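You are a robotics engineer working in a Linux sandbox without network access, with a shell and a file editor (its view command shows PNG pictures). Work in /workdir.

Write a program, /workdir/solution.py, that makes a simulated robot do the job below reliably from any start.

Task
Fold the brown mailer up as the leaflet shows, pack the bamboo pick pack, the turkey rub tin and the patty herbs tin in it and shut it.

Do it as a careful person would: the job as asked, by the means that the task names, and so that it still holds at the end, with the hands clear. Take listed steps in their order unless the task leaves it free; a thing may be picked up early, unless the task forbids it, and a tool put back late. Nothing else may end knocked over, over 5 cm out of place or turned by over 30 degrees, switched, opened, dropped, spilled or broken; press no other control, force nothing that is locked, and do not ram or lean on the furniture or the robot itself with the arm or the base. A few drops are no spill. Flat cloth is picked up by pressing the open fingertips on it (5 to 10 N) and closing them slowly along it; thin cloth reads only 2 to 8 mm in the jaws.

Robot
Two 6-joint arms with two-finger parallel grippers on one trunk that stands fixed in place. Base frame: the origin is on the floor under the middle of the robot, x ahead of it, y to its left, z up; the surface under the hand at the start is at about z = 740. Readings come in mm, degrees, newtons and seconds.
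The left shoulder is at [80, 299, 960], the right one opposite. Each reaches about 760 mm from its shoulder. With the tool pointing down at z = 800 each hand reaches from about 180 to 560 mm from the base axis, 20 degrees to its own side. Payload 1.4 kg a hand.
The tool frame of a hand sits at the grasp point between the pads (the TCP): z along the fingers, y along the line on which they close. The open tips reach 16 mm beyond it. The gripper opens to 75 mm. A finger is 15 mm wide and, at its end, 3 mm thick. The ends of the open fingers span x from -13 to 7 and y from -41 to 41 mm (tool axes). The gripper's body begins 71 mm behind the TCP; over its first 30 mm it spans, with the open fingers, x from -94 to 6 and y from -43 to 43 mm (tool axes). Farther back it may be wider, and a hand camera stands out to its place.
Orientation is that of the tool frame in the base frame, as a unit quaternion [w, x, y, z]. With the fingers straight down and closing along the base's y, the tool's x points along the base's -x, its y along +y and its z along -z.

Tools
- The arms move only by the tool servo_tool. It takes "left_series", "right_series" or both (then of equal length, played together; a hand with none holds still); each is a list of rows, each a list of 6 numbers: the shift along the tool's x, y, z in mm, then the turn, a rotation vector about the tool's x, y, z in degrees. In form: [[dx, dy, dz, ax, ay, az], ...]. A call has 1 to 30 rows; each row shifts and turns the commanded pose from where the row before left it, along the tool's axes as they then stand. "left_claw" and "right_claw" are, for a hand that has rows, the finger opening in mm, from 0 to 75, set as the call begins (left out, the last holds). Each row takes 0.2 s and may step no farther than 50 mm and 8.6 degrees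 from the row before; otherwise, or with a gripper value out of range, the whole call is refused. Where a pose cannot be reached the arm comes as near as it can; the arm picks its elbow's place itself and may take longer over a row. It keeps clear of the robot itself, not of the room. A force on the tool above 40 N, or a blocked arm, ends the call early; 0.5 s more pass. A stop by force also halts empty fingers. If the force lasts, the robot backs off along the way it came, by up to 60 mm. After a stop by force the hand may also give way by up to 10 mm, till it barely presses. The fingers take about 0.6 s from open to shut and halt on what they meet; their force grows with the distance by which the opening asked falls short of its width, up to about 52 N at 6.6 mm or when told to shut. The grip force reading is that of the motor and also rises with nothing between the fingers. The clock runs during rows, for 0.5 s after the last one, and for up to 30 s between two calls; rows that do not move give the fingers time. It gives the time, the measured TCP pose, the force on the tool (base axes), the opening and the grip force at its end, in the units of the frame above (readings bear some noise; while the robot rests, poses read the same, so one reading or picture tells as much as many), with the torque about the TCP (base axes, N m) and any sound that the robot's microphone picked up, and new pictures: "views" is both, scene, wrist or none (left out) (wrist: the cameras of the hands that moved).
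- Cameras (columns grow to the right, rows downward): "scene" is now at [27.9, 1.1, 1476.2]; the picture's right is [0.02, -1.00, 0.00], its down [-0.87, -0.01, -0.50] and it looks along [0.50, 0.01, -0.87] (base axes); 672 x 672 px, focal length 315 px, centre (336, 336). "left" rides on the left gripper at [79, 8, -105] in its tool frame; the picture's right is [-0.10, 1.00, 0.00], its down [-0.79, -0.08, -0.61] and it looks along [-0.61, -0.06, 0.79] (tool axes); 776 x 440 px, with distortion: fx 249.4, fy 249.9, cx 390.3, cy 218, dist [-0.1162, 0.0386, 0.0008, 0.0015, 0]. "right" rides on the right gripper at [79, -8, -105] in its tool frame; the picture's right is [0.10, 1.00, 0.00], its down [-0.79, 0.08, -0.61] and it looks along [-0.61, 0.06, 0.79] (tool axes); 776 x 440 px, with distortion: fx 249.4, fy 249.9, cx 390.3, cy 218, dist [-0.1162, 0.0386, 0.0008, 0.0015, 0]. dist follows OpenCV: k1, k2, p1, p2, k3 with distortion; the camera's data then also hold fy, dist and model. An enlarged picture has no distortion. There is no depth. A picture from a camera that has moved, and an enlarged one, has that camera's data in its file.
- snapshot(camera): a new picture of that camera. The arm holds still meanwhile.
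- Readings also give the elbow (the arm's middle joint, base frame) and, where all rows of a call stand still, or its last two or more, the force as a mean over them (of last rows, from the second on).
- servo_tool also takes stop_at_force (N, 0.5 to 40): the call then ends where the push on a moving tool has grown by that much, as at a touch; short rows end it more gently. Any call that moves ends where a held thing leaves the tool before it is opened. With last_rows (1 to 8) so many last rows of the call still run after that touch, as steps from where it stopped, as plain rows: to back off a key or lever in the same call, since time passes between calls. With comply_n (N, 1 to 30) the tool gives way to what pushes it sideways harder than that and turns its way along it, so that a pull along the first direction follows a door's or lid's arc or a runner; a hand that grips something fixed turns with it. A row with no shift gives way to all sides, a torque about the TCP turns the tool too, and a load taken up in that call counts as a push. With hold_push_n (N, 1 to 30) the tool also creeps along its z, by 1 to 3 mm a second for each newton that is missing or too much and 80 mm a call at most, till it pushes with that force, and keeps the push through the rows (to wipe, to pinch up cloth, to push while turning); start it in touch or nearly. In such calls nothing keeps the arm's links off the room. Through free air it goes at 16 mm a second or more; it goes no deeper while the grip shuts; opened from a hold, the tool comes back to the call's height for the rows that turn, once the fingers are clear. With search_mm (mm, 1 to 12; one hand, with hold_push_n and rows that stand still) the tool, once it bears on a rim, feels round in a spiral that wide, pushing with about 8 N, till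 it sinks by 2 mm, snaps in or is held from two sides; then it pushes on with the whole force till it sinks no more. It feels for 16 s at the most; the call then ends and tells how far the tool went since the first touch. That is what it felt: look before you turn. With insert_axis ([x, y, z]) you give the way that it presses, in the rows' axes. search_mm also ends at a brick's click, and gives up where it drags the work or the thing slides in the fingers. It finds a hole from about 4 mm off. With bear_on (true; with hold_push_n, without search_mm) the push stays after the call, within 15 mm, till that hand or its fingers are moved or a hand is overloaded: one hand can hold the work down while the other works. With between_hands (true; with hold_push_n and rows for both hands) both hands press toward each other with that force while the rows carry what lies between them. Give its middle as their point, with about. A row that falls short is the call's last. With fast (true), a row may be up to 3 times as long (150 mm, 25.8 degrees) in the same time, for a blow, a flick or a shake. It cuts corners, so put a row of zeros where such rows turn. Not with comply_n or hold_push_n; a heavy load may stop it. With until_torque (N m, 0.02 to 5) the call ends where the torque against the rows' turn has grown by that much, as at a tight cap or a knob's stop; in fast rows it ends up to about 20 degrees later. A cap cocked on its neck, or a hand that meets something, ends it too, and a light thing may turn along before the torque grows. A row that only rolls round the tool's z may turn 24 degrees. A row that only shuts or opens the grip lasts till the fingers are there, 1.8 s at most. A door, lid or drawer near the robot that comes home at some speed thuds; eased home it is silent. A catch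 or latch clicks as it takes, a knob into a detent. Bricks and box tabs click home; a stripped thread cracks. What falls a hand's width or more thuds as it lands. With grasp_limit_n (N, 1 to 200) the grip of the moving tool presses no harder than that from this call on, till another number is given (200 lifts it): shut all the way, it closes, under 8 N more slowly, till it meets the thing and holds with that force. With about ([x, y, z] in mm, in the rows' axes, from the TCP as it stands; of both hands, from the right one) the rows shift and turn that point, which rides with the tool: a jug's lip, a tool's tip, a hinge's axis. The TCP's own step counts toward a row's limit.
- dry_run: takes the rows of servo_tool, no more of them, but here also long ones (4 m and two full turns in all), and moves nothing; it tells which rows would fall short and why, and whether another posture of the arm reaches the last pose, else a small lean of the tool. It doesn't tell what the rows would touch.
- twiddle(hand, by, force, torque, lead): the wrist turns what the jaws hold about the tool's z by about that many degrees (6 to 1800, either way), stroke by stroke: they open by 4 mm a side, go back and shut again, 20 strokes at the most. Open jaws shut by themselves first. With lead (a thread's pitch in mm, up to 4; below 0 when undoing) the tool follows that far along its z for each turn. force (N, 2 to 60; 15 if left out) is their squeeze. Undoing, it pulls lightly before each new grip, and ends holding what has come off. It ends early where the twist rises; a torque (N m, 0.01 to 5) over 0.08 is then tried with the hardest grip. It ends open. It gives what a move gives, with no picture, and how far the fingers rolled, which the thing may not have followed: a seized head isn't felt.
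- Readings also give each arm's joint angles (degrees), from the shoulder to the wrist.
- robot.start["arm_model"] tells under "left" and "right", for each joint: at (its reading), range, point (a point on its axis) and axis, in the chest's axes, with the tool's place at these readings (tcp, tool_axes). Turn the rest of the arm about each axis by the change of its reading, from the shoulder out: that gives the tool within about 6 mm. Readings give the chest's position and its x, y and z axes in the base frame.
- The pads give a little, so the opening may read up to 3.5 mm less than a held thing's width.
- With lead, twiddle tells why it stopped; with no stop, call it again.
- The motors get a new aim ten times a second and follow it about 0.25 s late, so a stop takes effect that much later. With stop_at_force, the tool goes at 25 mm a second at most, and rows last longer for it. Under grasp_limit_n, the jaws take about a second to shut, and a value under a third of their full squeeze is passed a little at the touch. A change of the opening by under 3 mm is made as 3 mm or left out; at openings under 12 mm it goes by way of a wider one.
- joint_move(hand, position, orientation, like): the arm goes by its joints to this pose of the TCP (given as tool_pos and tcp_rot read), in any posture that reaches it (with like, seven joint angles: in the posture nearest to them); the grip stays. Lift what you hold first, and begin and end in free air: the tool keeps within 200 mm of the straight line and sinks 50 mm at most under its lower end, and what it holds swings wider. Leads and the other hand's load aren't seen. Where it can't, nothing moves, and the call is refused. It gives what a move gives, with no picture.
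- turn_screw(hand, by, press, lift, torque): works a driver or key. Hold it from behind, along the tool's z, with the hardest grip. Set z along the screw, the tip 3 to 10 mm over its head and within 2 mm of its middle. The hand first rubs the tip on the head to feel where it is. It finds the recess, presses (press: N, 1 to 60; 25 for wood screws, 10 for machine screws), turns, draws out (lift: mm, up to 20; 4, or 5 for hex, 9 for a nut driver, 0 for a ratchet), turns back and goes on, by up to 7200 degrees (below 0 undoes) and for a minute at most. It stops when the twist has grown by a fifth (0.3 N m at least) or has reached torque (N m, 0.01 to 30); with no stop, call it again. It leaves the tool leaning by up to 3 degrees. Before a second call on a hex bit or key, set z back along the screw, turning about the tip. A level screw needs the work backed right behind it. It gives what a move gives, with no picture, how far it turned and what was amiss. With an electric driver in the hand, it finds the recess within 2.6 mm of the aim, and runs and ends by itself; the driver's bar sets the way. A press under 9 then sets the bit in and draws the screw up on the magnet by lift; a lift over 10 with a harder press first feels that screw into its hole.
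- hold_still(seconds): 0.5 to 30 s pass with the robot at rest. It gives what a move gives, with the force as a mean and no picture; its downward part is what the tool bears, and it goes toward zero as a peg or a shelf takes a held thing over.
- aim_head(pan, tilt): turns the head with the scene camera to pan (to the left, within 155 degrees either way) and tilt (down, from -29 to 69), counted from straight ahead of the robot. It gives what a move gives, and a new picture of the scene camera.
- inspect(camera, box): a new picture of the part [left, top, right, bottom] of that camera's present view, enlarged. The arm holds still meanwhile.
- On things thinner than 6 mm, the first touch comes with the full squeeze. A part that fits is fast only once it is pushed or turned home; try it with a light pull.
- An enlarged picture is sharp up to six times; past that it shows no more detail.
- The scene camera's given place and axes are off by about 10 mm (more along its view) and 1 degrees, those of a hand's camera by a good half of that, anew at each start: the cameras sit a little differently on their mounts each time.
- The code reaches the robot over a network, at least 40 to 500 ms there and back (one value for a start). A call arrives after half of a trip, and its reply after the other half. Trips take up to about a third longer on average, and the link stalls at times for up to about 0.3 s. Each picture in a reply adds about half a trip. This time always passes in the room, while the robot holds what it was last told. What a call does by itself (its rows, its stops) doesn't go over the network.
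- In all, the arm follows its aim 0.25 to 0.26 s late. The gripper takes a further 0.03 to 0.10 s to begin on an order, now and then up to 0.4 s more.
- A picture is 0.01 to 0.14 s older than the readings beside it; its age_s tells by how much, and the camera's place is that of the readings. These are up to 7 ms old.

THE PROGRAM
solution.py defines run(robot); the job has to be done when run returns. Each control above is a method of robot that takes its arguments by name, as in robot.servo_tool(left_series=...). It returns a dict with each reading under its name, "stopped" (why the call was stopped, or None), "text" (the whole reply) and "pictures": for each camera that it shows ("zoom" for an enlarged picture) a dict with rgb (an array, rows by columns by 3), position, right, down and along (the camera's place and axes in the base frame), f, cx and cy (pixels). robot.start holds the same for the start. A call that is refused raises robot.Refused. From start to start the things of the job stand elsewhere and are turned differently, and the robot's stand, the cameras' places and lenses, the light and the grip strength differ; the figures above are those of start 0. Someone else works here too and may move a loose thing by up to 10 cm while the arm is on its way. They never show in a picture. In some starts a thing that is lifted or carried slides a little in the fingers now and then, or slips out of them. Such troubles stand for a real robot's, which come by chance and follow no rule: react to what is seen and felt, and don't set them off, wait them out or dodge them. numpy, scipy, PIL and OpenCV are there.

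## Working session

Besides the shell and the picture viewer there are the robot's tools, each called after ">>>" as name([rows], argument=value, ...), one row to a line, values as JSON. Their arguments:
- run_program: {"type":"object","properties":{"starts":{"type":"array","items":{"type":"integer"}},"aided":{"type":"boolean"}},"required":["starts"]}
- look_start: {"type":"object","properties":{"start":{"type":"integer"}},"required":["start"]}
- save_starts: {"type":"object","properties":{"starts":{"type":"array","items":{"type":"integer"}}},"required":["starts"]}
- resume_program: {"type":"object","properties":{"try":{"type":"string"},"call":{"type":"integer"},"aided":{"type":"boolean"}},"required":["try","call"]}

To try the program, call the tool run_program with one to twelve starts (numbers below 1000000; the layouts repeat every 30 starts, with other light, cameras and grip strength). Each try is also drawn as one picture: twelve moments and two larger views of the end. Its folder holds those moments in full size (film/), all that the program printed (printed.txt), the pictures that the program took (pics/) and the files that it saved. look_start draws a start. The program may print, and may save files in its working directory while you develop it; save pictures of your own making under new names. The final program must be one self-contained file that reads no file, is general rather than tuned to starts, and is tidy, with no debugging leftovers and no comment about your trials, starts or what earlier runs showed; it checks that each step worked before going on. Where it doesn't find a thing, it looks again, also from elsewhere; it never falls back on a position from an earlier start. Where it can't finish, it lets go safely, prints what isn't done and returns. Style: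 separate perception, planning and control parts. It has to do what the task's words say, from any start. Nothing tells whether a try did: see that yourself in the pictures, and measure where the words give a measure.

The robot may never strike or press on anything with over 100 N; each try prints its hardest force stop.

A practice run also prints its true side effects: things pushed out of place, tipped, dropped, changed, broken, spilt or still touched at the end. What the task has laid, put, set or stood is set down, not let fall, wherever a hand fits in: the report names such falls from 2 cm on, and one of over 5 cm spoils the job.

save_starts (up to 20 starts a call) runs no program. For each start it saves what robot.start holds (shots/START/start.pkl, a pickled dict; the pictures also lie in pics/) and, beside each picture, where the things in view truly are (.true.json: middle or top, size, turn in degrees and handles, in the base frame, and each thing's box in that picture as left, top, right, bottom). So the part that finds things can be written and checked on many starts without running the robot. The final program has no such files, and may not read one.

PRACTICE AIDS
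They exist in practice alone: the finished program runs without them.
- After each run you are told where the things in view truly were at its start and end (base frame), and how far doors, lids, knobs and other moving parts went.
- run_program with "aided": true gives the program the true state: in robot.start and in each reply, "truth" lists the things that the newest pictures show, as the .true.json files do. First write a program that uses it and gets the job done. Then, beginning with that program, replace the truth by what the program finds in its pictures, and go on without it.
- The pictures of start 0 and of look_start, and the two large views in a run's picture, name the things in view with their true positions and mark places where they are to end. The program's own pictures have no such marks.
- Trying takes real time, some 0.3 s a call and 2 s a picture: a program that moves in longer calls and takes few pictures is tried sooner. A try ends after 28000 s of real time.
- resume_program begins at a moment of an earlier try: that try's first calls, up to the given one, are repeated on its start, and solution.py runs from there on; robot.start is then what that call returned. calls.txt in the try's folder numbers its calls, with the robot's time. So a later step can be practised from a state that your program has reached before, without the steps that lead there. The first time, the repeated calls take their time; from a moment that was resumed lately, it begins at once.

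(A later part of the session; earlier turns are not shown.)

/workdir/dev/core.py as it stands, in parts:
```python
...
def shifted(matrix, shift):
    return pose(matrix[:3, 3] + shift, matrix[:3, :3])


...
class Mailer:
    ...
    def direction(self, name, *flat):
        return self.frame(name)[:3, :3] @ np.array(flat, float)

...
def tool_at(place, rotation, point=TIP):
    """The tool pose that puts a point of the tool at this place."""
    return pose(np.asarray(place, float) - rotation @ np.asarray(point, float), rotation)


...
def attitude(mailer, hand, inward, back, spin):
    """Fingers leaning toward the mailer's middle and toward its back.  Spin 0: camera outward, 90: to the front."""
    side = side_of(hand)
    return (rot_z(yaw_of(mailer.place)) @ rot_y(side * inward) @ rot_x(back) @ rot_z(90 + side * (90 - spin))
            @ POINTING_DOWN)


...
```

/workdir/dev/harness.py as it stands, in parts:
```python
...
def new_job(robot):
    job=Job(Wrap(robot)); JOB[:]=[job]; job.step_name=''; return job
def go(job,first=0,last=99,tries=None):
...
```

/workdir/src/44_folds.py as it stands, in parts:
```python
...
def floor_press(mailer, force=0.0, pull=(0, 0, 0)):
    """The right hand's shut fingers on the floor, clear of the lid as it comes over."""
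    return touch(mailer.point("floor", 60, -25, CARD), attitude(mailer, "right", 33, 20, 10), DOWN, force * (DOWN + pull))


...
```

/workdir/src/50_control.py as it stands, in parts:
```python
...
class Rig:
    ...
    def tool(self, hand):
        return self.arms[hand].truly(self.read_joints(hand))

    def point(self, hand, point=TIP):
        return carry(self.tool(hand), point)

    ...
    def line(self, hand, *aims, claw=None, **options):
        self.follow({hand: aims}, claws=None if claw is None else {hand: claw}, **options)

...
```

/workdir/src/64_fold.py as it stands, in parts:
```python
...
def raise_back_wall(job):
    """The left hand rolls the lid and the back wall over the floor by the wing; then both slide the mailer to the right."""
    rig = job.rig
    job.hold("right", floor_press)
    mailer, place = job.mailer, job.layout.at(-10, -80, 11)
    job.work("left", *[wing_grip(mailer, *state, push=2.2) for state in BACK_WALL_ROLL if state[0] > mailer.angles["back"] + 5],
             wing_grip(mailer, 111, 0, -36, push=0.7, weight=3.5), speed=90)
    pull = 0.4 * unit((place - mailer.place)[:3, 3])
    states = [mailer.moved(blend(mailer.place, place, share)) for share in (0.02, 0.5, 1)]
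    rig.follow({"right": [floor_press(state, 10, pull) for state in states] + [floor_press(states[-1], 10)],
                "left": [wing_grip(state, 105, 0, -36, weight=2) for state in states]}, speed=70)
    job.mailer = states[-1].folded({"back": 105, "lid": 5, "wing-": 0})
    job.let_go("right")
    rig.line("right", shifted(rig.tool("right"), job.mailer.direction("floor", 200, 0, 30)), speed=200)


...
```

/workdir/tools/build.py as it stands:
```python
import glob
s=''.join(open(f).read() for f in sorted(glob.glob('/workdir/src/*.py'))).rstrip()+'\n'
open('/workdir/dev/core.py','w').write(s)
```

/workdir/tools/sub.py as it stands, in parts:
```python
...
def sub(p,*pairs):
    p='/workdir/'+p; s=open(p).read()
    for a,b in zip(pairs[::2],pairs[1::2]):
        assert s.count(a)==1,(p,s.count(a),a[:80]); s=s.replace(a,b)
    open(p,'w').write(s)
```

```bash
cd /workdir && cat src/42_table_plan.py src/20_mailer.py src/21_items.py src/00_head.py; cat tools/sum.sh
```

```text
# ======================================================================================
# Planning: making room on the table, and packing
# ======================================================================================

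BLANK_PIVOT = np.array([0.0, 45.0, CARD])
PRESS_SPOTS = np.array([(side * x, y, CARD) for side in SIDES for x, y in (
    (20, -95), (70, -95), (115, -78), (146, -20), (146, 35), (128, 88), (108, 165), (68, 190), (20, 200))])


def hand_for(place):
    return "left" if place[1, 3] > 0 else "right"


class Slide:
    """The way of the shut fingers that press on a point of a thing while it moves about a middle."""

    def __init__(self, arm, start, move, middle):
        self.arm, self.start, self.middle = arm, start, middle
        self.step = difference(move @ pose(middle), pose(middle))
        for self.roll in (0, 40, -40, 80, -80, 0):
            if min(arm.ease(raised(self.aim(share).tool, height)) for share in (0, 1) for height in (0, 50)) > 5:
                break

    def point(self, share):
        return carry(pose(share * self.step[:3]) @ about(self.middle, turn(share * self.step[3:])), self.start)

    def aim(self, share, press=0.0, pull=0.0):
        point = self.point(share)
        heading, distance = self.arm.bearing(point)
        onward = self.point(share + 0.01) - point
        return touch(point, hand_turn(heading, np.interp(distance, [380, 640], [14, 47]), self.roll), DOWN,
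                     press * DOWN + pull * onward / (np.linalg.norm(onward) + 0.03))


def distance_to_way(points, start, end):
    way = (end - start)[:2]
    offsets = np.atleast_2d(points)[:, :2] - start[:2]
    shares = np.clip(offsets @ way / (way @ way + 1e-9), 0, 1)
    return np.linalg.norm(offsets - shares[:, None] * way, axis=1).min()


def gap_to_others(item, spot, places):
    return min((np.linalg.norm(place[:3, 3] - spot) - thing.radius - item.radius
                for thing, place in places.items() if thing is not item), default=np.inf)


class Layout:
    """Where on the table the work is done, and where the things wait for it."""

    def __init__(self, table, arms):
        self.table, self.arms = table, arms
        self.home = np.clip(table.front + 70, 420, 435)
        flat_places = [on_table(x, 0, -90) for x in np.arange(self.home, 325, -5)]
        self.flat = next((place for place in flat_places if table.room(carry(place, BORDER)).min() > 22), flat_places[-1])

    def at(self, ahead=0.0, y=0.0, yaw=0.0):
        """A place of the mailer near its home, with its front to the robot."""
        return on_table(self.home + ahead, y, yaw - 90)

    def is_handy(self, item, places):
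        """Whether an item lies where a hand can take it from above."""
        spot = places[item][:3, 3]
        distance = self.arms[hand_for(places[item])].bearing(spot)[1]
        return distance < (490 if item.round else 430) and spot[0] > 290 and gap_to_others(item, spot, places) > 15

    def is_stowed(self, item, places):
        return self.is_handy(item, places) and abs(places[item][1, 3]) > 335 + item.radius

    def stowage(self, item, places, obstacles):
        """The best spot beside the work to which an item can be slid in a straight line."""
        start = places[item][:3, 3]
        obstacles = np.vstack([obstacles] + [carry(place, thing.corners) for thing, place in places.items() if thing is not item])
        nearest, farthest = max(self.table.front + 45 + item.radius, 325), 510 if item.round else 455
        spots = [np.array([x, np.sign(start[1]) * (y + item.radius), TABLE_Z])
                 for x in np.linspace(nearest, farthest, 2 + (nearest < 335)) for y in (362, 405)]
        return min(spots, key=lambda spot: np.linalg.norm(spot - start)
                   + 20 * max(35 - gap_to_others(item, spot, places), 0)
                   + 20 * max(item.radius + 12 - distance_to_way(obstacles, start, spot), 0)
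                   + 20 * max(item.radius + 35 - self.table.room(spot)[0], 0))

    def is_laid_ready(self, place, leniency=1):
        return np.all(np.abs(difference(place, self.flat)[[0, 1, 5]]) < leniency * np.array([14, 25, 5]))

    def next_blank_place(self, place, places):
        """Where to slide the blank next, on its way to its place for folding."""
        goal, yaw = carry(self.flat, BLANK_PIVOT), yaw_of(place)
        to_turn = wrap(yaw_of(self.flat) - yaw)
        turned = to_turn / np.ceil(abs(to_turn) / 62 + 1e-6)
        start, border = carry(place, BLANK_PIVOT), BORDER[::4] - BLANK_PIVOT
        enough = min(20, self.table.room(carry(self.flat, BORDER)).min() - 1)

        def cost(option):
            pivot, step = option
            lack = 0.0
            for share in (0.2, 0.4, 0.6, 0.8, 1.0):
                points = start + share * (pivot - start) + border @ rot_z(yaw + share * step).T
                rooms = [self.table.room(points).min(), points[:, 0].min() - 125]
                rooms += [np.linalg.norm(points - spot[:3, 3], axis=1).min() - thing.radius for thing, spot in places.items()]
                lack += max((0.4 + 0.6 * share) * enough - min(rooms), 0)
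            return np.linalg.norm(pivot - goal) + 4 * abs(turned - step) + 4 * lack

        pivot, step = min(((goal + [dx, dy, 0], step) for dx in range(-30, 61, 15) for dy in range(-100, 101, 25)
                           for step in (turned, turned / 2)), key=cost)
        return pose(pivot - rot_z(yaw + step) @ BLANK_PIVOT, rot_z(yaw + step))

    def blank_slides(self, start, end):
        """Both hands slide the blank.  They press far apart, so that their friction can turn it."""
        pivot, slides = carry(start, BLANK_PIVOT), {}
        for hand in HANDS:
            ways = np.array([carry(place, PRESS_SPOTS) for place in (start, blend(start, end, 0.5), end)])
            aside = outward(hand) * (ways[1] - carry(blend(start, end, 0.5), BLANK_PIVOT))[:, 1]
            overhang = np.maximum(max(self.table.front + 25, 270) - ways[..., 0].min(0), 0)
            too_far = np.maximum(np.linalg.norm((ways - self.arms[hand].points[0])[..., :2], axis=2).max(0) - 560, 0)
            slides[hand] = Slide(self.arms[hand], ways[0, np.argmax(aside - 2 * overhang - too_far)], end @ inverse(start), pivot)
        return slides


def item_slide(arm, item, place, spot):
    top = carry(place, [0, 0, item.height])
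    return Slide(arm, top, pose(spot - place[:3, 3]), top)


def item_seat(item):
    """The tool's pose in the frame of an item that it holds."""
    return tool_at([0, 0, 5], hand_turn(0, 20 if item.round else 10))


def item_pick(arm, item, places):
    """The item's frame, turned so that the hand can take it and the open fingers keep off the other items."""
    place = places[item]
    heading = arm.bearing(place[:3, 3])[0]
    yaws = [heading + by for by in (0, 25, -25, 50, -50, 75, -75)] if item.round else [yaw_of(place), yaw_of(place) + 180]
    others = [spot[:3, 3] for thing, spot in places.items() if thing is not item]

    def merit(frame):
        ease = min(arm.ease(raised(frame @ item_seat(item), height)) for height in (0, 60))
        fingers = carry(frame, [[0, -45, 0], [0, 45, 0]])
        room = min((np.linalg.norm(fingers - spot, axis=1).min() for spot in others), default=99)
        return 1000 * (ease > 3) + 10 * min(room, 65) + min(ease, 20) - 0.1 * abs(wrap(yaw_of(frame) - heading))

    return max((pose(place[:3, 3], rot_z(yaw)) for yaw in yaws), key=merit)


def item_way_in(mailer, item, hand):
    """An item's frames on its way into the mailer: beside it, over its wall, over its berth, low, and set down."""
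    side, (x, y) = side_of(hand), item.berth
    rotation = rot_z(90 if item.round else 90 + 90 * side)
    entry, rest = (y - 8, y + 3) if item.round else (0, 0)
    outside = side * (HALF_LENGTH + item.radius + 55)
    spots = [(outside, -20, 26), (outside, -20, 80), (x, entry, 80), (x, entry, 30), (x, entry, 8), (x, rest, 7), (x, rest, 1)]
    return [mailer.place @ pose(spot, rotation) for spot in spots]


def reach_in(mailer, hand, x, y, height, force=(0, 0, 0)):
    """The shut fingers inside the mailer."""
    rotation = attitude(mailer, hand, 10, np.interp(y, [-25, 16], [0, 18]), 0)
    return Aim(tool_at(mailer.point("floor", x, y, height), rotation), mailer.direction("floor", *force))


def nudge(mailer, hand, item, place):
    """The way of the shut fingers that bring an item to its berth: a tin by its top, the pack from the front."""
    start, end = place[:2, 3], np.array(item.berth, float)
    if item.round:
        top, drag = CARD + item.height, 1.5 * unit([*(end - start), 0]) + 3 * DOWN
        spots = [(*start, top + 8), (*start, top - 2, 3 * DOWN), (*end, top - 2, drag), (*end, top + 5)]
    else:
        before, front = max(start[1] - item.width / 2 - 13, -36), end[1] - item.width / 2 + 2
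        spots = [(start[0], before, 35), (start[0], before, 11), (start[0], front, 11), (start[0], front - 20, 14)]
    return [reach_in(mailer, hand, *spot) for spot in [(*spots[0][:2], 100), *spots, (spots[-1][0], -15, 100)]]


# ======================================================================================
# Models: the mailer
#
# Mailer frame: origin under the middle of its floor, x to its right, y to its lid, z up.
# Panels are named by kind, with "+" or "-" for the side of x on which they lie.
# ======================================================================================

CARD = 3.0
HALF_DEPTH = 56.4
HALF_LENGTH = 98.2
WALL = 63.0
EAR_X = 95.0
WING_X = 87.0
LID = 109.5


class Panel:
    """A flat piece of the blank.  Its outline runs anticlockwise; cut edges are the free ones."""

    def __init__(self, parent, pivot, axis, outline, joined):
        self.parent = parent
        self.pivot = np.array([*pivot, CARD / 2])
        self.axis = np.array([*axis, 0.0])
        self.outline = np.array(outline, float)
        self.joined = set(joined)

    def mirrored(self, flip_x):
        """The same panel on the other side of the y axis (flip_x) or of the x axis."""
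        flip = np.array([-1, 1] if flip_x else [1, -1])
        count = len(self.outline)
        return Panel(self.parent, self.pivot[:2] * flip, -self.axis[:2] * flip, (self.outline * flip)[::-1],
                     [(count - 2 - edge) % count for edge in self.joined])


def _both_halves(half):
    return half + [(-x, y) for x, y in half[::-1]]


def _build_panels():
    notch = [(4, -109.2), (8.5, -112.5), (11, -119.4)]
    corner = [(83, 264), (81.3, 272.6), (76.4, 280), (69, 284.8), (60.5, 286.5)]
    panels = {
        "floor": Panel(None, (0, 0), (1, 0), _both_halves([(98.2, -56.4), (98.2, 56.4)]), range(4)),
        "front": Panel("floor", (0, -56.4), (-1, 0), _both_halves(notch + [(96, -119.4), (96, -56.4)]), [3, 4, 5]),
        "back": Panel("floor", (0, 56.4), (1, 0), _both_halves([(96, 56.4), (96, 119.5)]), range(4)),
        "lid": Panel("back", (0, 119.5), (1, 0), _both_halves([(88.3, 119.5), (88.3, 229)]), range(4)),
        "tuck": Panel("lid", (0, 229), (1, 0), _both_halves([(83, 229)] + corner), [11]),
    }
    back_ear = Panel("back", (95, 0), (0, -1),
                     [(95, 59.3), (144.5, 59.3), (148.3, 63), (148.3, 101), (123, 115.3), (95, 117.4)], [5])
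    front_ear = back_ear.mirrored(flip_x=False)
    front_ear.parent = "front"
    right_side = {
        "back_ear": back_ear,
        "front_ear": front_ear,
        "outer": Panel("floor", (98.2, 0), (0, -1), [(98.2, -58), (162.2, -58), (162.2, 58), (98.2, 58)], [1, 3]),
        "rim": Panel("outer+", (161.2, 0), (0, -1), [(161.2, -53.6), (168, -53.6), (168, 53.6), (161.2, 53.6)], [1, 3]),
        "inner": Panel("rim+", (168, 0), (0, -1), [(168, -53.6), (230.2, -51.3), (230.2, 51.3), (168, 53.6)], [3]),
        "wing": Panel("lid", (87, 0), (0, -1),
                      [(87, 122), (97, 123.3), (110, 129.8), (122, 140.5), (133, 154.2), (141.8, 168), (141.8, 203.8),
                       (87, 223.3)], [7]),
    }
    for name, panel in right_side.items():
        panels[name + "+"] = panel
        panels[name + "-"] = panel.mirrored(flip_x=True)
        panels[name + "-"].parent = panel.parent.replace("+", "-")
    return panels


PANELS = _build_panels()
CREASES = list(PANELS)[1:]
SIDES = {1: "+", -1: "-"}
DOUBLE_WALL = {"outer": 90, "rim": 80, "inner": 99, "front_ear": 90, "back_ear": 90}


class Mailer:
    """Where the mailer is and how far each crease is folded."""

    def __init__(self, place, angles=None):
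        self.place = place
        self.angles = {**dict.fromkeys(CREASES, 0.0), **(angles or {})}
        self._frames = {"floor": place}

    def folded(self, angles):
        return Mailer(self.place, {**self.angles, **angles})

    def moved(self, place):
        return Mailer(place, self.angles)

    def frame(self, name):
        """The pose that takes a panel's points from the flat blank to the base frame."""
        if name not in self._frames:
            panel = PANELS[name]
            self._frames[name] = self.frame(panel.parent) @ about(panel.pivot, turn(panel.axis * self.angles[name]))
        return self._frames[name]

    def point(self, name, *flat):
        return carry(self.frame(name), flat)

    def direction(self, name, *flat):
        return self.frame(name)[:3, :3] @ np.array(flat, float)

    def tilt(self):
        return np.degrees(np.arcsin(-self.place[2, 1]))

    def rocked(self, tilt):
        """The mailer rocked back over its back crease, so that its front is in the air."""
        return self.moved(self.place @ about(PANELS["back"].pivot, rot_x(-tilt)))

    def heeled(self, side, tilt):
        """The mailer heeled over to a side, whose outer wall stays flat on the table."""
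        outer = "outer" + SIDES[side]
        return self.moved(self.place @ about(PANELS[outer].pivot, rot_y(side * tilt))).folded({outer: tilt})


# ======================================================================================
# Models: the things to pack
# ======================================================================================

class Item:
    """A thing to pack.  Its frame is under its middle, x along its length.  Its berth is in the mailer's frame."""

    def __init__(self, name, colour, length, width, height, berth):
        self.name, self.colour, self.width, self.height, self.berth = name, np.array(colour), width, height, berth
        self.round = length == width
        if self.round:
            outline = [(width / 2 * cos(angle), width / 2 * sin(angle)) for angle in range(0, 360, 15)]
        else:
            outline = [(x * length / 2, y * width / 2) for x in (-1, 0, 1) for y in (-1, 1)]
        self.corners = np.array([(x, y, z) for x, y in outline for z in (0, height)], float)
        self.radius = np.linalg.norm(outline, axis=1).max()

    def is_berthed(self, place):
        """Whether it lies clear of where the wings and the tuck flap come down, and of the other items' berths."""
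        return np.all(np.abs(place[:2, 3] - self.berth) < ([9, 6] if self.round else [25, 4]))


ITEMS = (Item("bamboo pick pack", (0.29, -1.42), 100, 40, 18, (0, 34)),
         Item("turkey rub tin", (1.04, -0.44), 53, 53, 20, (36, -12)),
         Item("patty herbs tin", (-0.48, -0.70), 53, 53, 20, (-36, -12)))


"""Folds a roll-end mailer from its flat blank, packs three things into it and shuts it.

Lengths are in mm, angles in degrees, forces in N.  Poses are 4 x 4 matrices.
"""
import re
from contextlib import suppress
from functools import cached_property, partial

import cv2
import numpy as np
from scipy.ndimage import map_coordinates
from scipy.spatial.transform import Rotation

TABLE_Z = 740.0
HANDS = ("left", "right")


class Trouble(Exception):
    """A step did not work and can't be repaired where it was noticed."""


#!/bin/bash
# usage: sum.sh run  -> one block per start
for d in /workdir/runs/$1_start*; do echo "## $(basename $d): $(grep '^===' $d/log.txt | awk '{printf "%s@%s ",$2,$NF}') $(grep -c LOOK $d/log.txt) looks, slides $(grep -c 'LOOK make_room' $d/log.txt), pries $(grep -c 'pry_wing:.*|30.[1-9]' $d/log.txt) $(grep -h '^END' $d/log.txt)"
grep -E 'Trying|!!|FAILED|EXC|While' $d/log.txt | cut -c1-${W:-150}; done
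```

```bash
cd /workdir && cat tools/mock_check.py; cat tools/sub.py; cp src/44_folds.py /tmp/f0.py
for att in "30, 32, 10" "42, 22, 0" "40, 26, 5" "30, 25, 10" "36, 25, 10" "42, 24, 10" "45, 20, 10"; do sed "s/\"right\", 33, 20, 10)/\"right\", $att)/" /tmp/f0.py > src/44_folds.py; python3 tools/build.py >/dev/null; echo "== $att"; CHECK=1 CL=14 python3 tools/mock.py 14 1 4 2>&1 | grep -E 'raise_back_wall|hold:' | cut -c1-200; done; cp /tmp/f0.py src/44_folds.py
```

```text
# clearance checks along mocked moves; CL=limit (mm), DRAW=call,call,.. -> /tmp/a.png
import vis
LIM=float(os.environ.get('CL',6)); DRAW=[int(v) for v in os.environ.get('DRAW','').split(',') if v]; IMS=[]
LAST=[None]; frame0=Mailer.frame; aim0=Aim.__init__
def frame(s,n): LAST[0]=s; return frame0(s,n)
def aim_init(s,*a,**k): aim0(s,*a,**k); s.state=LAST[0]
Mailer.frame=frame; Aim.__init__=aim_init
follow0=Rig.follow; swing0=Rig.swing
def where():
    return '>'.join(f'{f.name}:{f.lineno}' for f in traceback.extract_stack() if ('solution' in f.filename or f.filename.endswith('core.py') or 'steps' in f.filename) and f.name not in('work','line','carry_out','run'))[-60:]
def check(rig,samples,claws):
    keep=LAST[0]; worst={}; ws={h:(claws or {}).get(h,m.w[h]) for h in HANDS}; q=dict(rig.joints); gap=1e9; marg=99
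    for tools,state in samples:
        for h,T in tools.items():
            r=rig.arms[h].solve(T,q[h]); q[h]=q[h] if r is None else r; marg=min(marg,rig.arms[h].margin(q[h]))
            for k,v in vis.clear(T,ws[h],state,h,LIM,tipz=-3).items():
                if h==m.job.holder and k in('floor','table') or k==m.job.grips.get(h): continue
                if '@' not in k and v[0]<worst.get((h[0],k),(99,))[0]: worst[h[0],k]=v[:2]
            P=carry(T,vis.hand_cloud(ws[h],h)[0]); d=np.hypot(np.maximum(P[:,0]-135,0),np.maximum(np.abs(P[:,2]-880)-15,0)).min()
            if d<25 and d<worst.get((h[0],'plate'),(99,))[0]: worst[h[0],'plate']=(round(d),'')
        gap=min(gap,vis.hands_gap(rig.arms,q,ws))
    txt=' '.join(f'{h}:{k}={v[0]:.0f}{v[1]}' for (h,k),v in worst.items())+(f' GAP={gap:.0f}' if gap<25 else '')+(f' JOINT={marg:.0f}{[q[h].round().tolist() for h in tools]}' if marg<8 else '')
    if txt or os.environ.get('ALL'): print(rig.robot.n+1,where(),txt)
    if rig.robot.n+1 in DRAW:
        tools,state=samples[-1]; IMS.append(vis.draw(state,[(rig.arms[h].truly(q[h]),ws[h],h) for h in HANDS])); cv2.imwrite('/tmp/a.png',np.vstack(IMS))
    LAST[0]=keep
def mix(a,b,t): return Mailer(blend(a.place,b.place,t),{k:a.angles[k]+t*(b.angles[k]-a.angles[k]) for k in a.angles})
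def follow(rig,paths,speed=120,claws=None,**k):
    hs=[h for h in paths if h!=m.job.holder] or list(paths); h=hs[0]; prev={g:rig.goal[g].tool for g in paths}; ps=None; samples=[]
    for i in range(max(map(len,paths.values()))):
        a={g:p[min(i,len(p)-1)] for g,p in paths.items()}; st=getattr(a[h],'state',None) or m.job.mailer; T={g:getattr(x,'tool',x) for g,x in a.items()}
        if ps is not None or not isinstance(a[h],Aim): samples.append(({g:blend(prev[g],T[g],.5) for g in T},mix(ps or st,st,.5)))
        samples.append((T,st)); prev,ps=T,st
    check(rig,samples,claws); return follow0(rig,paths,speed,claws,**k)
def swing(rig,goals,claws=None):
    ends={h:rig.arms[h].solve(g,READY_JOINTS) for h,g in goals.items()}
    if all(e is not None for e in ends.values()):
        check(rig,[({h:rig.arms[h].truly(rig.joints[h]+t*(e-rig.joints[h])) for h,e in ends.items()},m.job.mailer) for t in np.linspace(.15,1,7)],claws)
    return swing0(rig,goals,claws)
Rig.follow=follow; Rig.swing=swing
"""from sub import sub; sub(file, old, new)"""
def sub(p,*pairs):
    p='/workdir/'+p; s=open(p).read()
    for a,b in zip(pairs[::2],pairs[1::2]):
        assert s.count(a)==1,(p,s.count(a),a[:80]); s=s.replace(a,b)
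    open(p,'w').write(s)
== 30, 32, 10
60 fold_long_walls:2125>take_flat_wing:2017>hold:1879 r:lid=13f+
61 fold_long_walls:2125>take_flat_wing:2017>hold:1882 r:lid=13f+
77 fold_long_walls:2126>raise_back_wall:2050>hold:1879 r:floor=9f+ r:table=12f+
79 fold_long_walls:2126>raise_back_wall:2052 r:lid=10rail r:tuck=13rail
81 fold_long_walls:2126>raise_back_wall:2059>let_go:1841 r:floor=12f+
== 42, 22, 0
60 fold_long_walls:2125>take_flat_wing:2017>hold:1879 r:lid=13f+
61 fold_long_walls:2125>take_flat_wing:2017>hold:1882 r:lid=13f+
77 fold_long_walls:2126>raise_back_wall:2050>hold:1879 r:floor=9f+ r:table=12f+
79 fold_long_walls:2126>raise_back_wall:2052 r:lid=6rail r:tuck=6rail
81 fold_long_walls:2126>raise_back_wall:2059>let_go:1841 r:floor=12f+
83 fold_long_walls:2126>raise_back_wall:2060  JOINT=-9[[-30.0, 29.0, 103.0, 58.0, 44.0, -127.0]]
== 40, 26, 5
60 fold_long_walls:2125>take_flat_wing:2017>hold:1879 r:lid=13f+
61 fold_long_walls:2125>take_flat_wing:2017>hold:1882 r:lid=13f+
77 fold_long_walls:2126>raise_back_wall:2050>hold:1879 r:floor=9f+ r:table=12f+
79 fold_long_walls:2126>raise_back_wall:2052 r:lid=6rail r:tuck=7rail
81 fold_long_walls:2126>raise_back_wall:2059>let_go:1841 r:floor=12f+
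83 fold_long_walls:2126>raise_back_wall:2060  JOINT=-0[[-30.0, 24.0, 110.0, 50.0, 44.0, -118.0]]
== 30, 25, 10
60 fold_long_walls:2125>take_flat_wing:2017>hold:1879 r:lid=13f+
61 fold_long_walls:2125>take_flat_wing:2017>hold:1882 r:lid=13f+
77 fold_long_walls:2126>raise_back_wall:2050>hold:1879 r:floor=10f+ r:table=14f+
79 fold_long_walls:2126>raise_back_wall:2052 r:lid=-2rail r:tuck=1rail
80 fold_long_walls:2126>raise_back_wall:2056 r:lid=14rail
81 fold_long_walls:2126>raise_back_wall:2059>let_go:1841 r:floor=14f+ r:lid=14rail
82 fold_long_walls:2126>raise_back_wall:2059>let_go:1846 r:lid=9rail r:tuck=9rail
== 36, 25, 10
60 fold_long_walls:2125>take_flat_wing:2017>hold:1879 r:lid=13f+
61 fold_long_walls:2125>take_flat_wing:2017>hold:1882 r:lid=13f+
77 fold_long_walls:2126>raise_back_wall:2050>hold:1879 r:floor=10f+ r:table=13f+
79 fold_long_walls:2126>raise_back_wall:2052 r:lid=-1rail r:tuck=1rail r:wing+=11rail
80 fold_long_walls:2126>raise_back_wall:2056 r:lid=13rail
81 fold_long_walls:2126>raise_back_wall:2059>let_go:1841 r:floor=13f+ r:lid=14rail
82 fold_long_walls:2126>raise_back_wall:2059>let_go:1846 r:lid=8rail r:tuck=8rail
83 fold_long_walls:2126>raise_back_wall:2060  JOINT=8[[-28.0, 22.0, 111.0, 47.0, 47.0, -110.0]]
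== 42, 24, 10
60 fold_long_walls:2125>take_flat_wing:2017>hold:1879 r:lid=13f+
61 fold_long_walls:2125>take_flat_wing:2017>hold:1882 r:lid=13f+
77 fold_long_walls:2126>raise_back_wall:2050>hold:1879 r:table=8cam r:floor=9f+
79 fold_long_walls:2126>raise_back_wall:2052 r:lid=-2rail r:tuck=0rail r:wing+=4rail
80 fold_long_walls:2126>raise_back_wall:2056 r:lid=12rail
81 fold_long_walls:2126>raise_back_wall:2059>let_go:1841 r:floor=12f+ r:lid=12rail r:table=11cam
82 fold_long_walls:2126>raise_back_wall:2059>let_go:1846 r:lid=7rail r:tuck=7rail
83 fold_long_walls:2126>raise_back_wall:2060  JOINT=3[[-30.0, 29.0, 104.0, 56.0, 43.0, -115.0]]
== 45, 20, 10
60 fold_long_walls:2125>take_flat_wing:2017>hold:1879 r:lid=13f+
61 fold_long_walls:2125>take_flat_wing:2017>hold:1882 r:lid=13f+
77 fold_long_walls:2126>raise_back_wall:2050>hold:1879 r:inner+=6cam r:table=4cam r:floor=9f+
78 fold_long_walls:2126>raise_back_wall:2050>hold:1882 r:inner+=6cam
79 fold_long_walls:2126>raise_back_wall:2052 r:inner+=6cam r:lid=-1rail r:tuck=4rail r:wing+=-2rail
80 fold_long_walls:2126>raise_back_wall:2056 r:lid=6rail r:tuck=10rail r:inner+=8cam r:wing+=7rail
81 fold_long_walls:2126>raise_back_wall:2059>let_go:1841 r:floor=12f+ r:lid=6rail r:tuck=10rail r:inner+=9cam r:wing+=7rail r:table=7cam
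82 fold_long_walls:2126>raise_back_wall:2059>let_go:1846 r:lid=1rail r:tuck=3rail r:wing+=8rail
83 fold_long_walls:2126>raise_back_wall:2060  JOINT=-1[[-30.0, 35.0, 94.0, 66.0, 43.0, -119.0]]
```

```bash
cd /workdir && cp src/44_folds.py /tmp/f0.py
for att in "30, 26, 0" "30, 24, 0" "34, 22, 0" "30, 22, -10" "34, 22, -8" "30, 28, 4" "26, 26, 0"; do sed "s/\"right\", 33, 20, 10)/\"right\", $att)/" /tmp/f0.py > src/44_folds.py; python3 tools/build.py >/dev/null; echo "== $att"; CHECK=1 CL=14 python3 tools/mock.py 7 1 4 2>&1 | grep -E 'raise_back_wall' | cut -d'>' -f2- | cut -c1-200; done; cp /tmp/f0.py src/44_folds.py; cat solution.py
```

```text
== 30, 26, 0
raise_back_wall:2050>hold:1879 r:floor=10f+ r:table=13f+
raise_back_wall:2052 r:lid=14rail
raise_back_wall:2059>let_go:1841 r:floor=13f+
raise_back_wall:2060  JOINT=1[[-25.0, 14.0, 120.0, 39.0, 52.0, -117.0]]
== 30, 24, 0
raise_back_wall:2050>hold:1879 r:floor=10f+ r:table=13f+
raise_back_wall:2052 r:lid=11rail r:tuck=11rail
raise_back_wall:2059>let_go:1841 r:floor=13f+
raise_back_wall:2060  JOINT=0[[-25.0, 16.0, 117.0, 43.0, 53.0, -118.0]]
== 34, 22, 0
raise_back_wall:2050>hold:1879 r:floor=10f+ r:table=13f+
raise_back_wall:2052 r:lid=7rail r:tuck=7rail
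raise_back_wall:2059>let_go:1841 r:floor=13f+
raise_back_wall:2060  JOINT=-3[[-26.0, 21.0, 111.0, 50.0, 50.0, -121.0]]
== 30, 22, -10
raise_back_wall:2050>hold:1879 r:floor=10f+ r:table=13f+
raise_back_wall:2059>let_go:1841 r:floor=13f+
raise_back_wall:2060  JOINT=-11[[-25.0, 16.0, 116.0, 45.0, 53.0, -129.0]]
== 34, 22, -8
raise_back_wall:2050>hold:1879 r:floor=10f+ r:table=13f+
raise_back_wall:2059>let_go:1841 r:floor=13f+
raise_back_wall:2060  JOINT=-12[[-27.0, 20.0, 113.0, 49.0, 50.0, -130.0]]
== 30, 28, 4
raise_back_wall:2050>hold:1879 r:floor=10f+ r:table=13f+
raise_back_wall:2052 r:lid=11rail r:tuck=13rail
raise_back_wall:2059>let_go:1841 r:floor=13f+
raise_back_wall:2060  JOINT=6[[-26.0, 13.0, 122.0, 36.0, 51.0, -112.0]]
== 26, 26, 0
raise_back_wall:2050>hold:1879 r:floor=11f+ r:table=14f+
raise_back_wall:2059>let_go:1841 r:floor=14f+
raise_back_wall:2060  JOINT=3[[-23.0, 11.0, 123.0, 36.0, 55.0, -115.0]]
import sys; sys.path.insert(0,'/workdir/dev')
from harness import *
@quiet
def run(robot):
    job=load_at(robot,64,37,4,164); rig=job.rig; h='right'; arm=rig.arms[h]; rb=rig.robot
    def off(tag):
        d=difference(rig.sent[h],read_pose(rig.reply,h)); log(tag,d,rig.force(h),f"t={rig.reply['time']:.1f}")
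    def raw(q,**k):
        rows,_=rig._rows({h:q}); rig.reply=rb.servo_tool(right_series=rows[h],**k); log('   text',rig.reply['text'][:260].replace('\n',' | ')); return rig.reply
    def jm(T):
        x,y,z,w=Rotation.from_matrix(T[:3,:3]).as_quat()
        try: rig.reply=rb.joint_move(hand=h,position=T[:3,3].tolist(),orientation=[w,x,y,z],like=list(rig.reply[h+'_joint angles'])); rig.sent[h]=T; log('   jm',rig.reply['stopped'])
        except Exception as e: log('refused',repr(e))
    q0=rig.joints[h].copy(); up=arm.solve(raised(rig.goal[h].tool,60),q0); dq=arm.yield_to(q0,DOWN,TIP)
    off('start'); raw([up]); off('up')
    raw([q0,q0+5*dq,q0+10*dq,q0+15*dq,q0+20*dq,q0+20*dq]); off('pressed, sent kept')
    raw([q0+10*dq,q0,up]); off('up, sent kept'); jm(arm.as_read(up)); off('after jm in air')
    raw([q0,q0+5*dq,q0+10*dq,q0+15*dq,q0+20*dq,q0+20*dq]); off('pressed'); jm(read_pose(rig.reply,h)); off('after jm in contact'); raw([up]); off('up')
    jm(arm.as_read(up)); raw([q0,q0+4*dq,q0+8*dq]); raw([q0+10*dq,q0+12*dq],stop_at_force=2); rig.sent[h]=read_pose(rig.reply,h); off('stopped, rebased at reply')
    rig.reply=rb.hold_still(seconds=.5); off('held'); raw([up]); off('up')
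    # which attitudes pass
    jm(arm.as_read(up))
    for x in (300,315,330):
        for att in ((30,32,10),(30,24,10),(36,24,10),(36,24,-15),(36,16,10),(42,22,0)):
            m=Mailer(on_table(x,-19,-90)); a=touch(m.point("floor",60,-25,CARD),attitude(m,h,*att),DOWN,[0,0,-17]); q=arm.solve(a.tool,q0)
            if q is None: log(x,att,'no ik'); continue
            T=[rig.sent[h],arm.as_read(q),arm.as_read(q+arm.yield_to(q,a.force,a.point))]
            rows=[[float(v) for v in (*(inverse(a)@b)[:3,3],*turn_vector(inverse(a)@b))] for a,b in zip(T,T[1:])]
            r=rb.dry_run(right_series=rows); log(x,att,f'{arm.margin(q):.0f}',r['text'][:200].replace('\n',' | '))
```

```bash
cd /workdir/tools && PYTHONPATH=. python3 - <<'E'
from sub import sub
sub('src/44_folds.py','"right", 33, 20, 10)','"right", 30, 25, 2)')
sub('src/64_fold.py','''rig.line("right", shifted(rig.tool("right"), job.mailer.direction("floor", 200, 0, 30)), speed=200)''',
'''rig.line("right", tool_at(job.mailer.point("floor", 290, -65, 105), attitude(job.mailer, "right", 28, 26, 20)), speed=200)''')
E
cd .. && python3 tools/build.py && CHECK=1 CL=12 python3 tools/mock.py 7 1 4 2>&1 | grep -E 'back_wall' | cut -d'>' -f2- | cut -c1-200; CHECK=1 CL=8 python3 tools/mock.py 7 1 12 2>&1 | grep -E 'put_in|berth|jog' | cut -d'>' -f2- | cut -c1-200
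```

```text
raise_back_wall:2050>hold:1879 r:floor=10f+
raise_back_wall:2052 r:lid=9rail r:tuck=10rail
bring_to_berth:2376 r:front=5f+
put_in:2354 l:rim+=6f- l:inner+=4f-
put_in:2354 l:rim-=6f+ l:inner-=4f+
```

```bash
cd /workdir && cat > /tmp/harness_sol.py <<'E'
import sys; sys.path.insert(0,'/workdir/dev')
from harness import *
@quiet
def run(robot):
    go(new_job(robot),tries=2)
E
cp /tmp/harness_sol.py dev/harness_sol.py; cp /tmp/harness_sol.py solution.py; python3 tools/mock.py 0,8,11,12,13,15,17 1 12 | cut -c1-220
```

```text
0 556 s 279 calls i[ 325. -416.] i[325. 388.] B[349.  36.]-144 B[315.   0.]-90 B[330.   0.]-90 cal14
8 519 s 261 calls i[ 455. -416.] B[330.   0.]-90 cal14
11 542 s 273 calls i[510. 388.] i[ 455. -416.] i[376. 388.] B[420.  -0.]-90 cal14
12 553 s 279 calls i[ 325. -416.] i[418. 388.] i[325. 388.] B[373.  32.]-134 B[360.   0.]-90 cal14
13 528 s 267 calls i[ 455. -416.] i[510. 432.] B[380.   0.]-90 cal14
15 551 s 273 calls i[ 455. -416.] B[376. -44.]14 B[367. -35.]-38 B[350.   0.]-90 cal14
17 544 s 273 calls i[ 455. -416.] i[346. 388.] i[510. 388.] B[420.  -0.]-90 cal14
```

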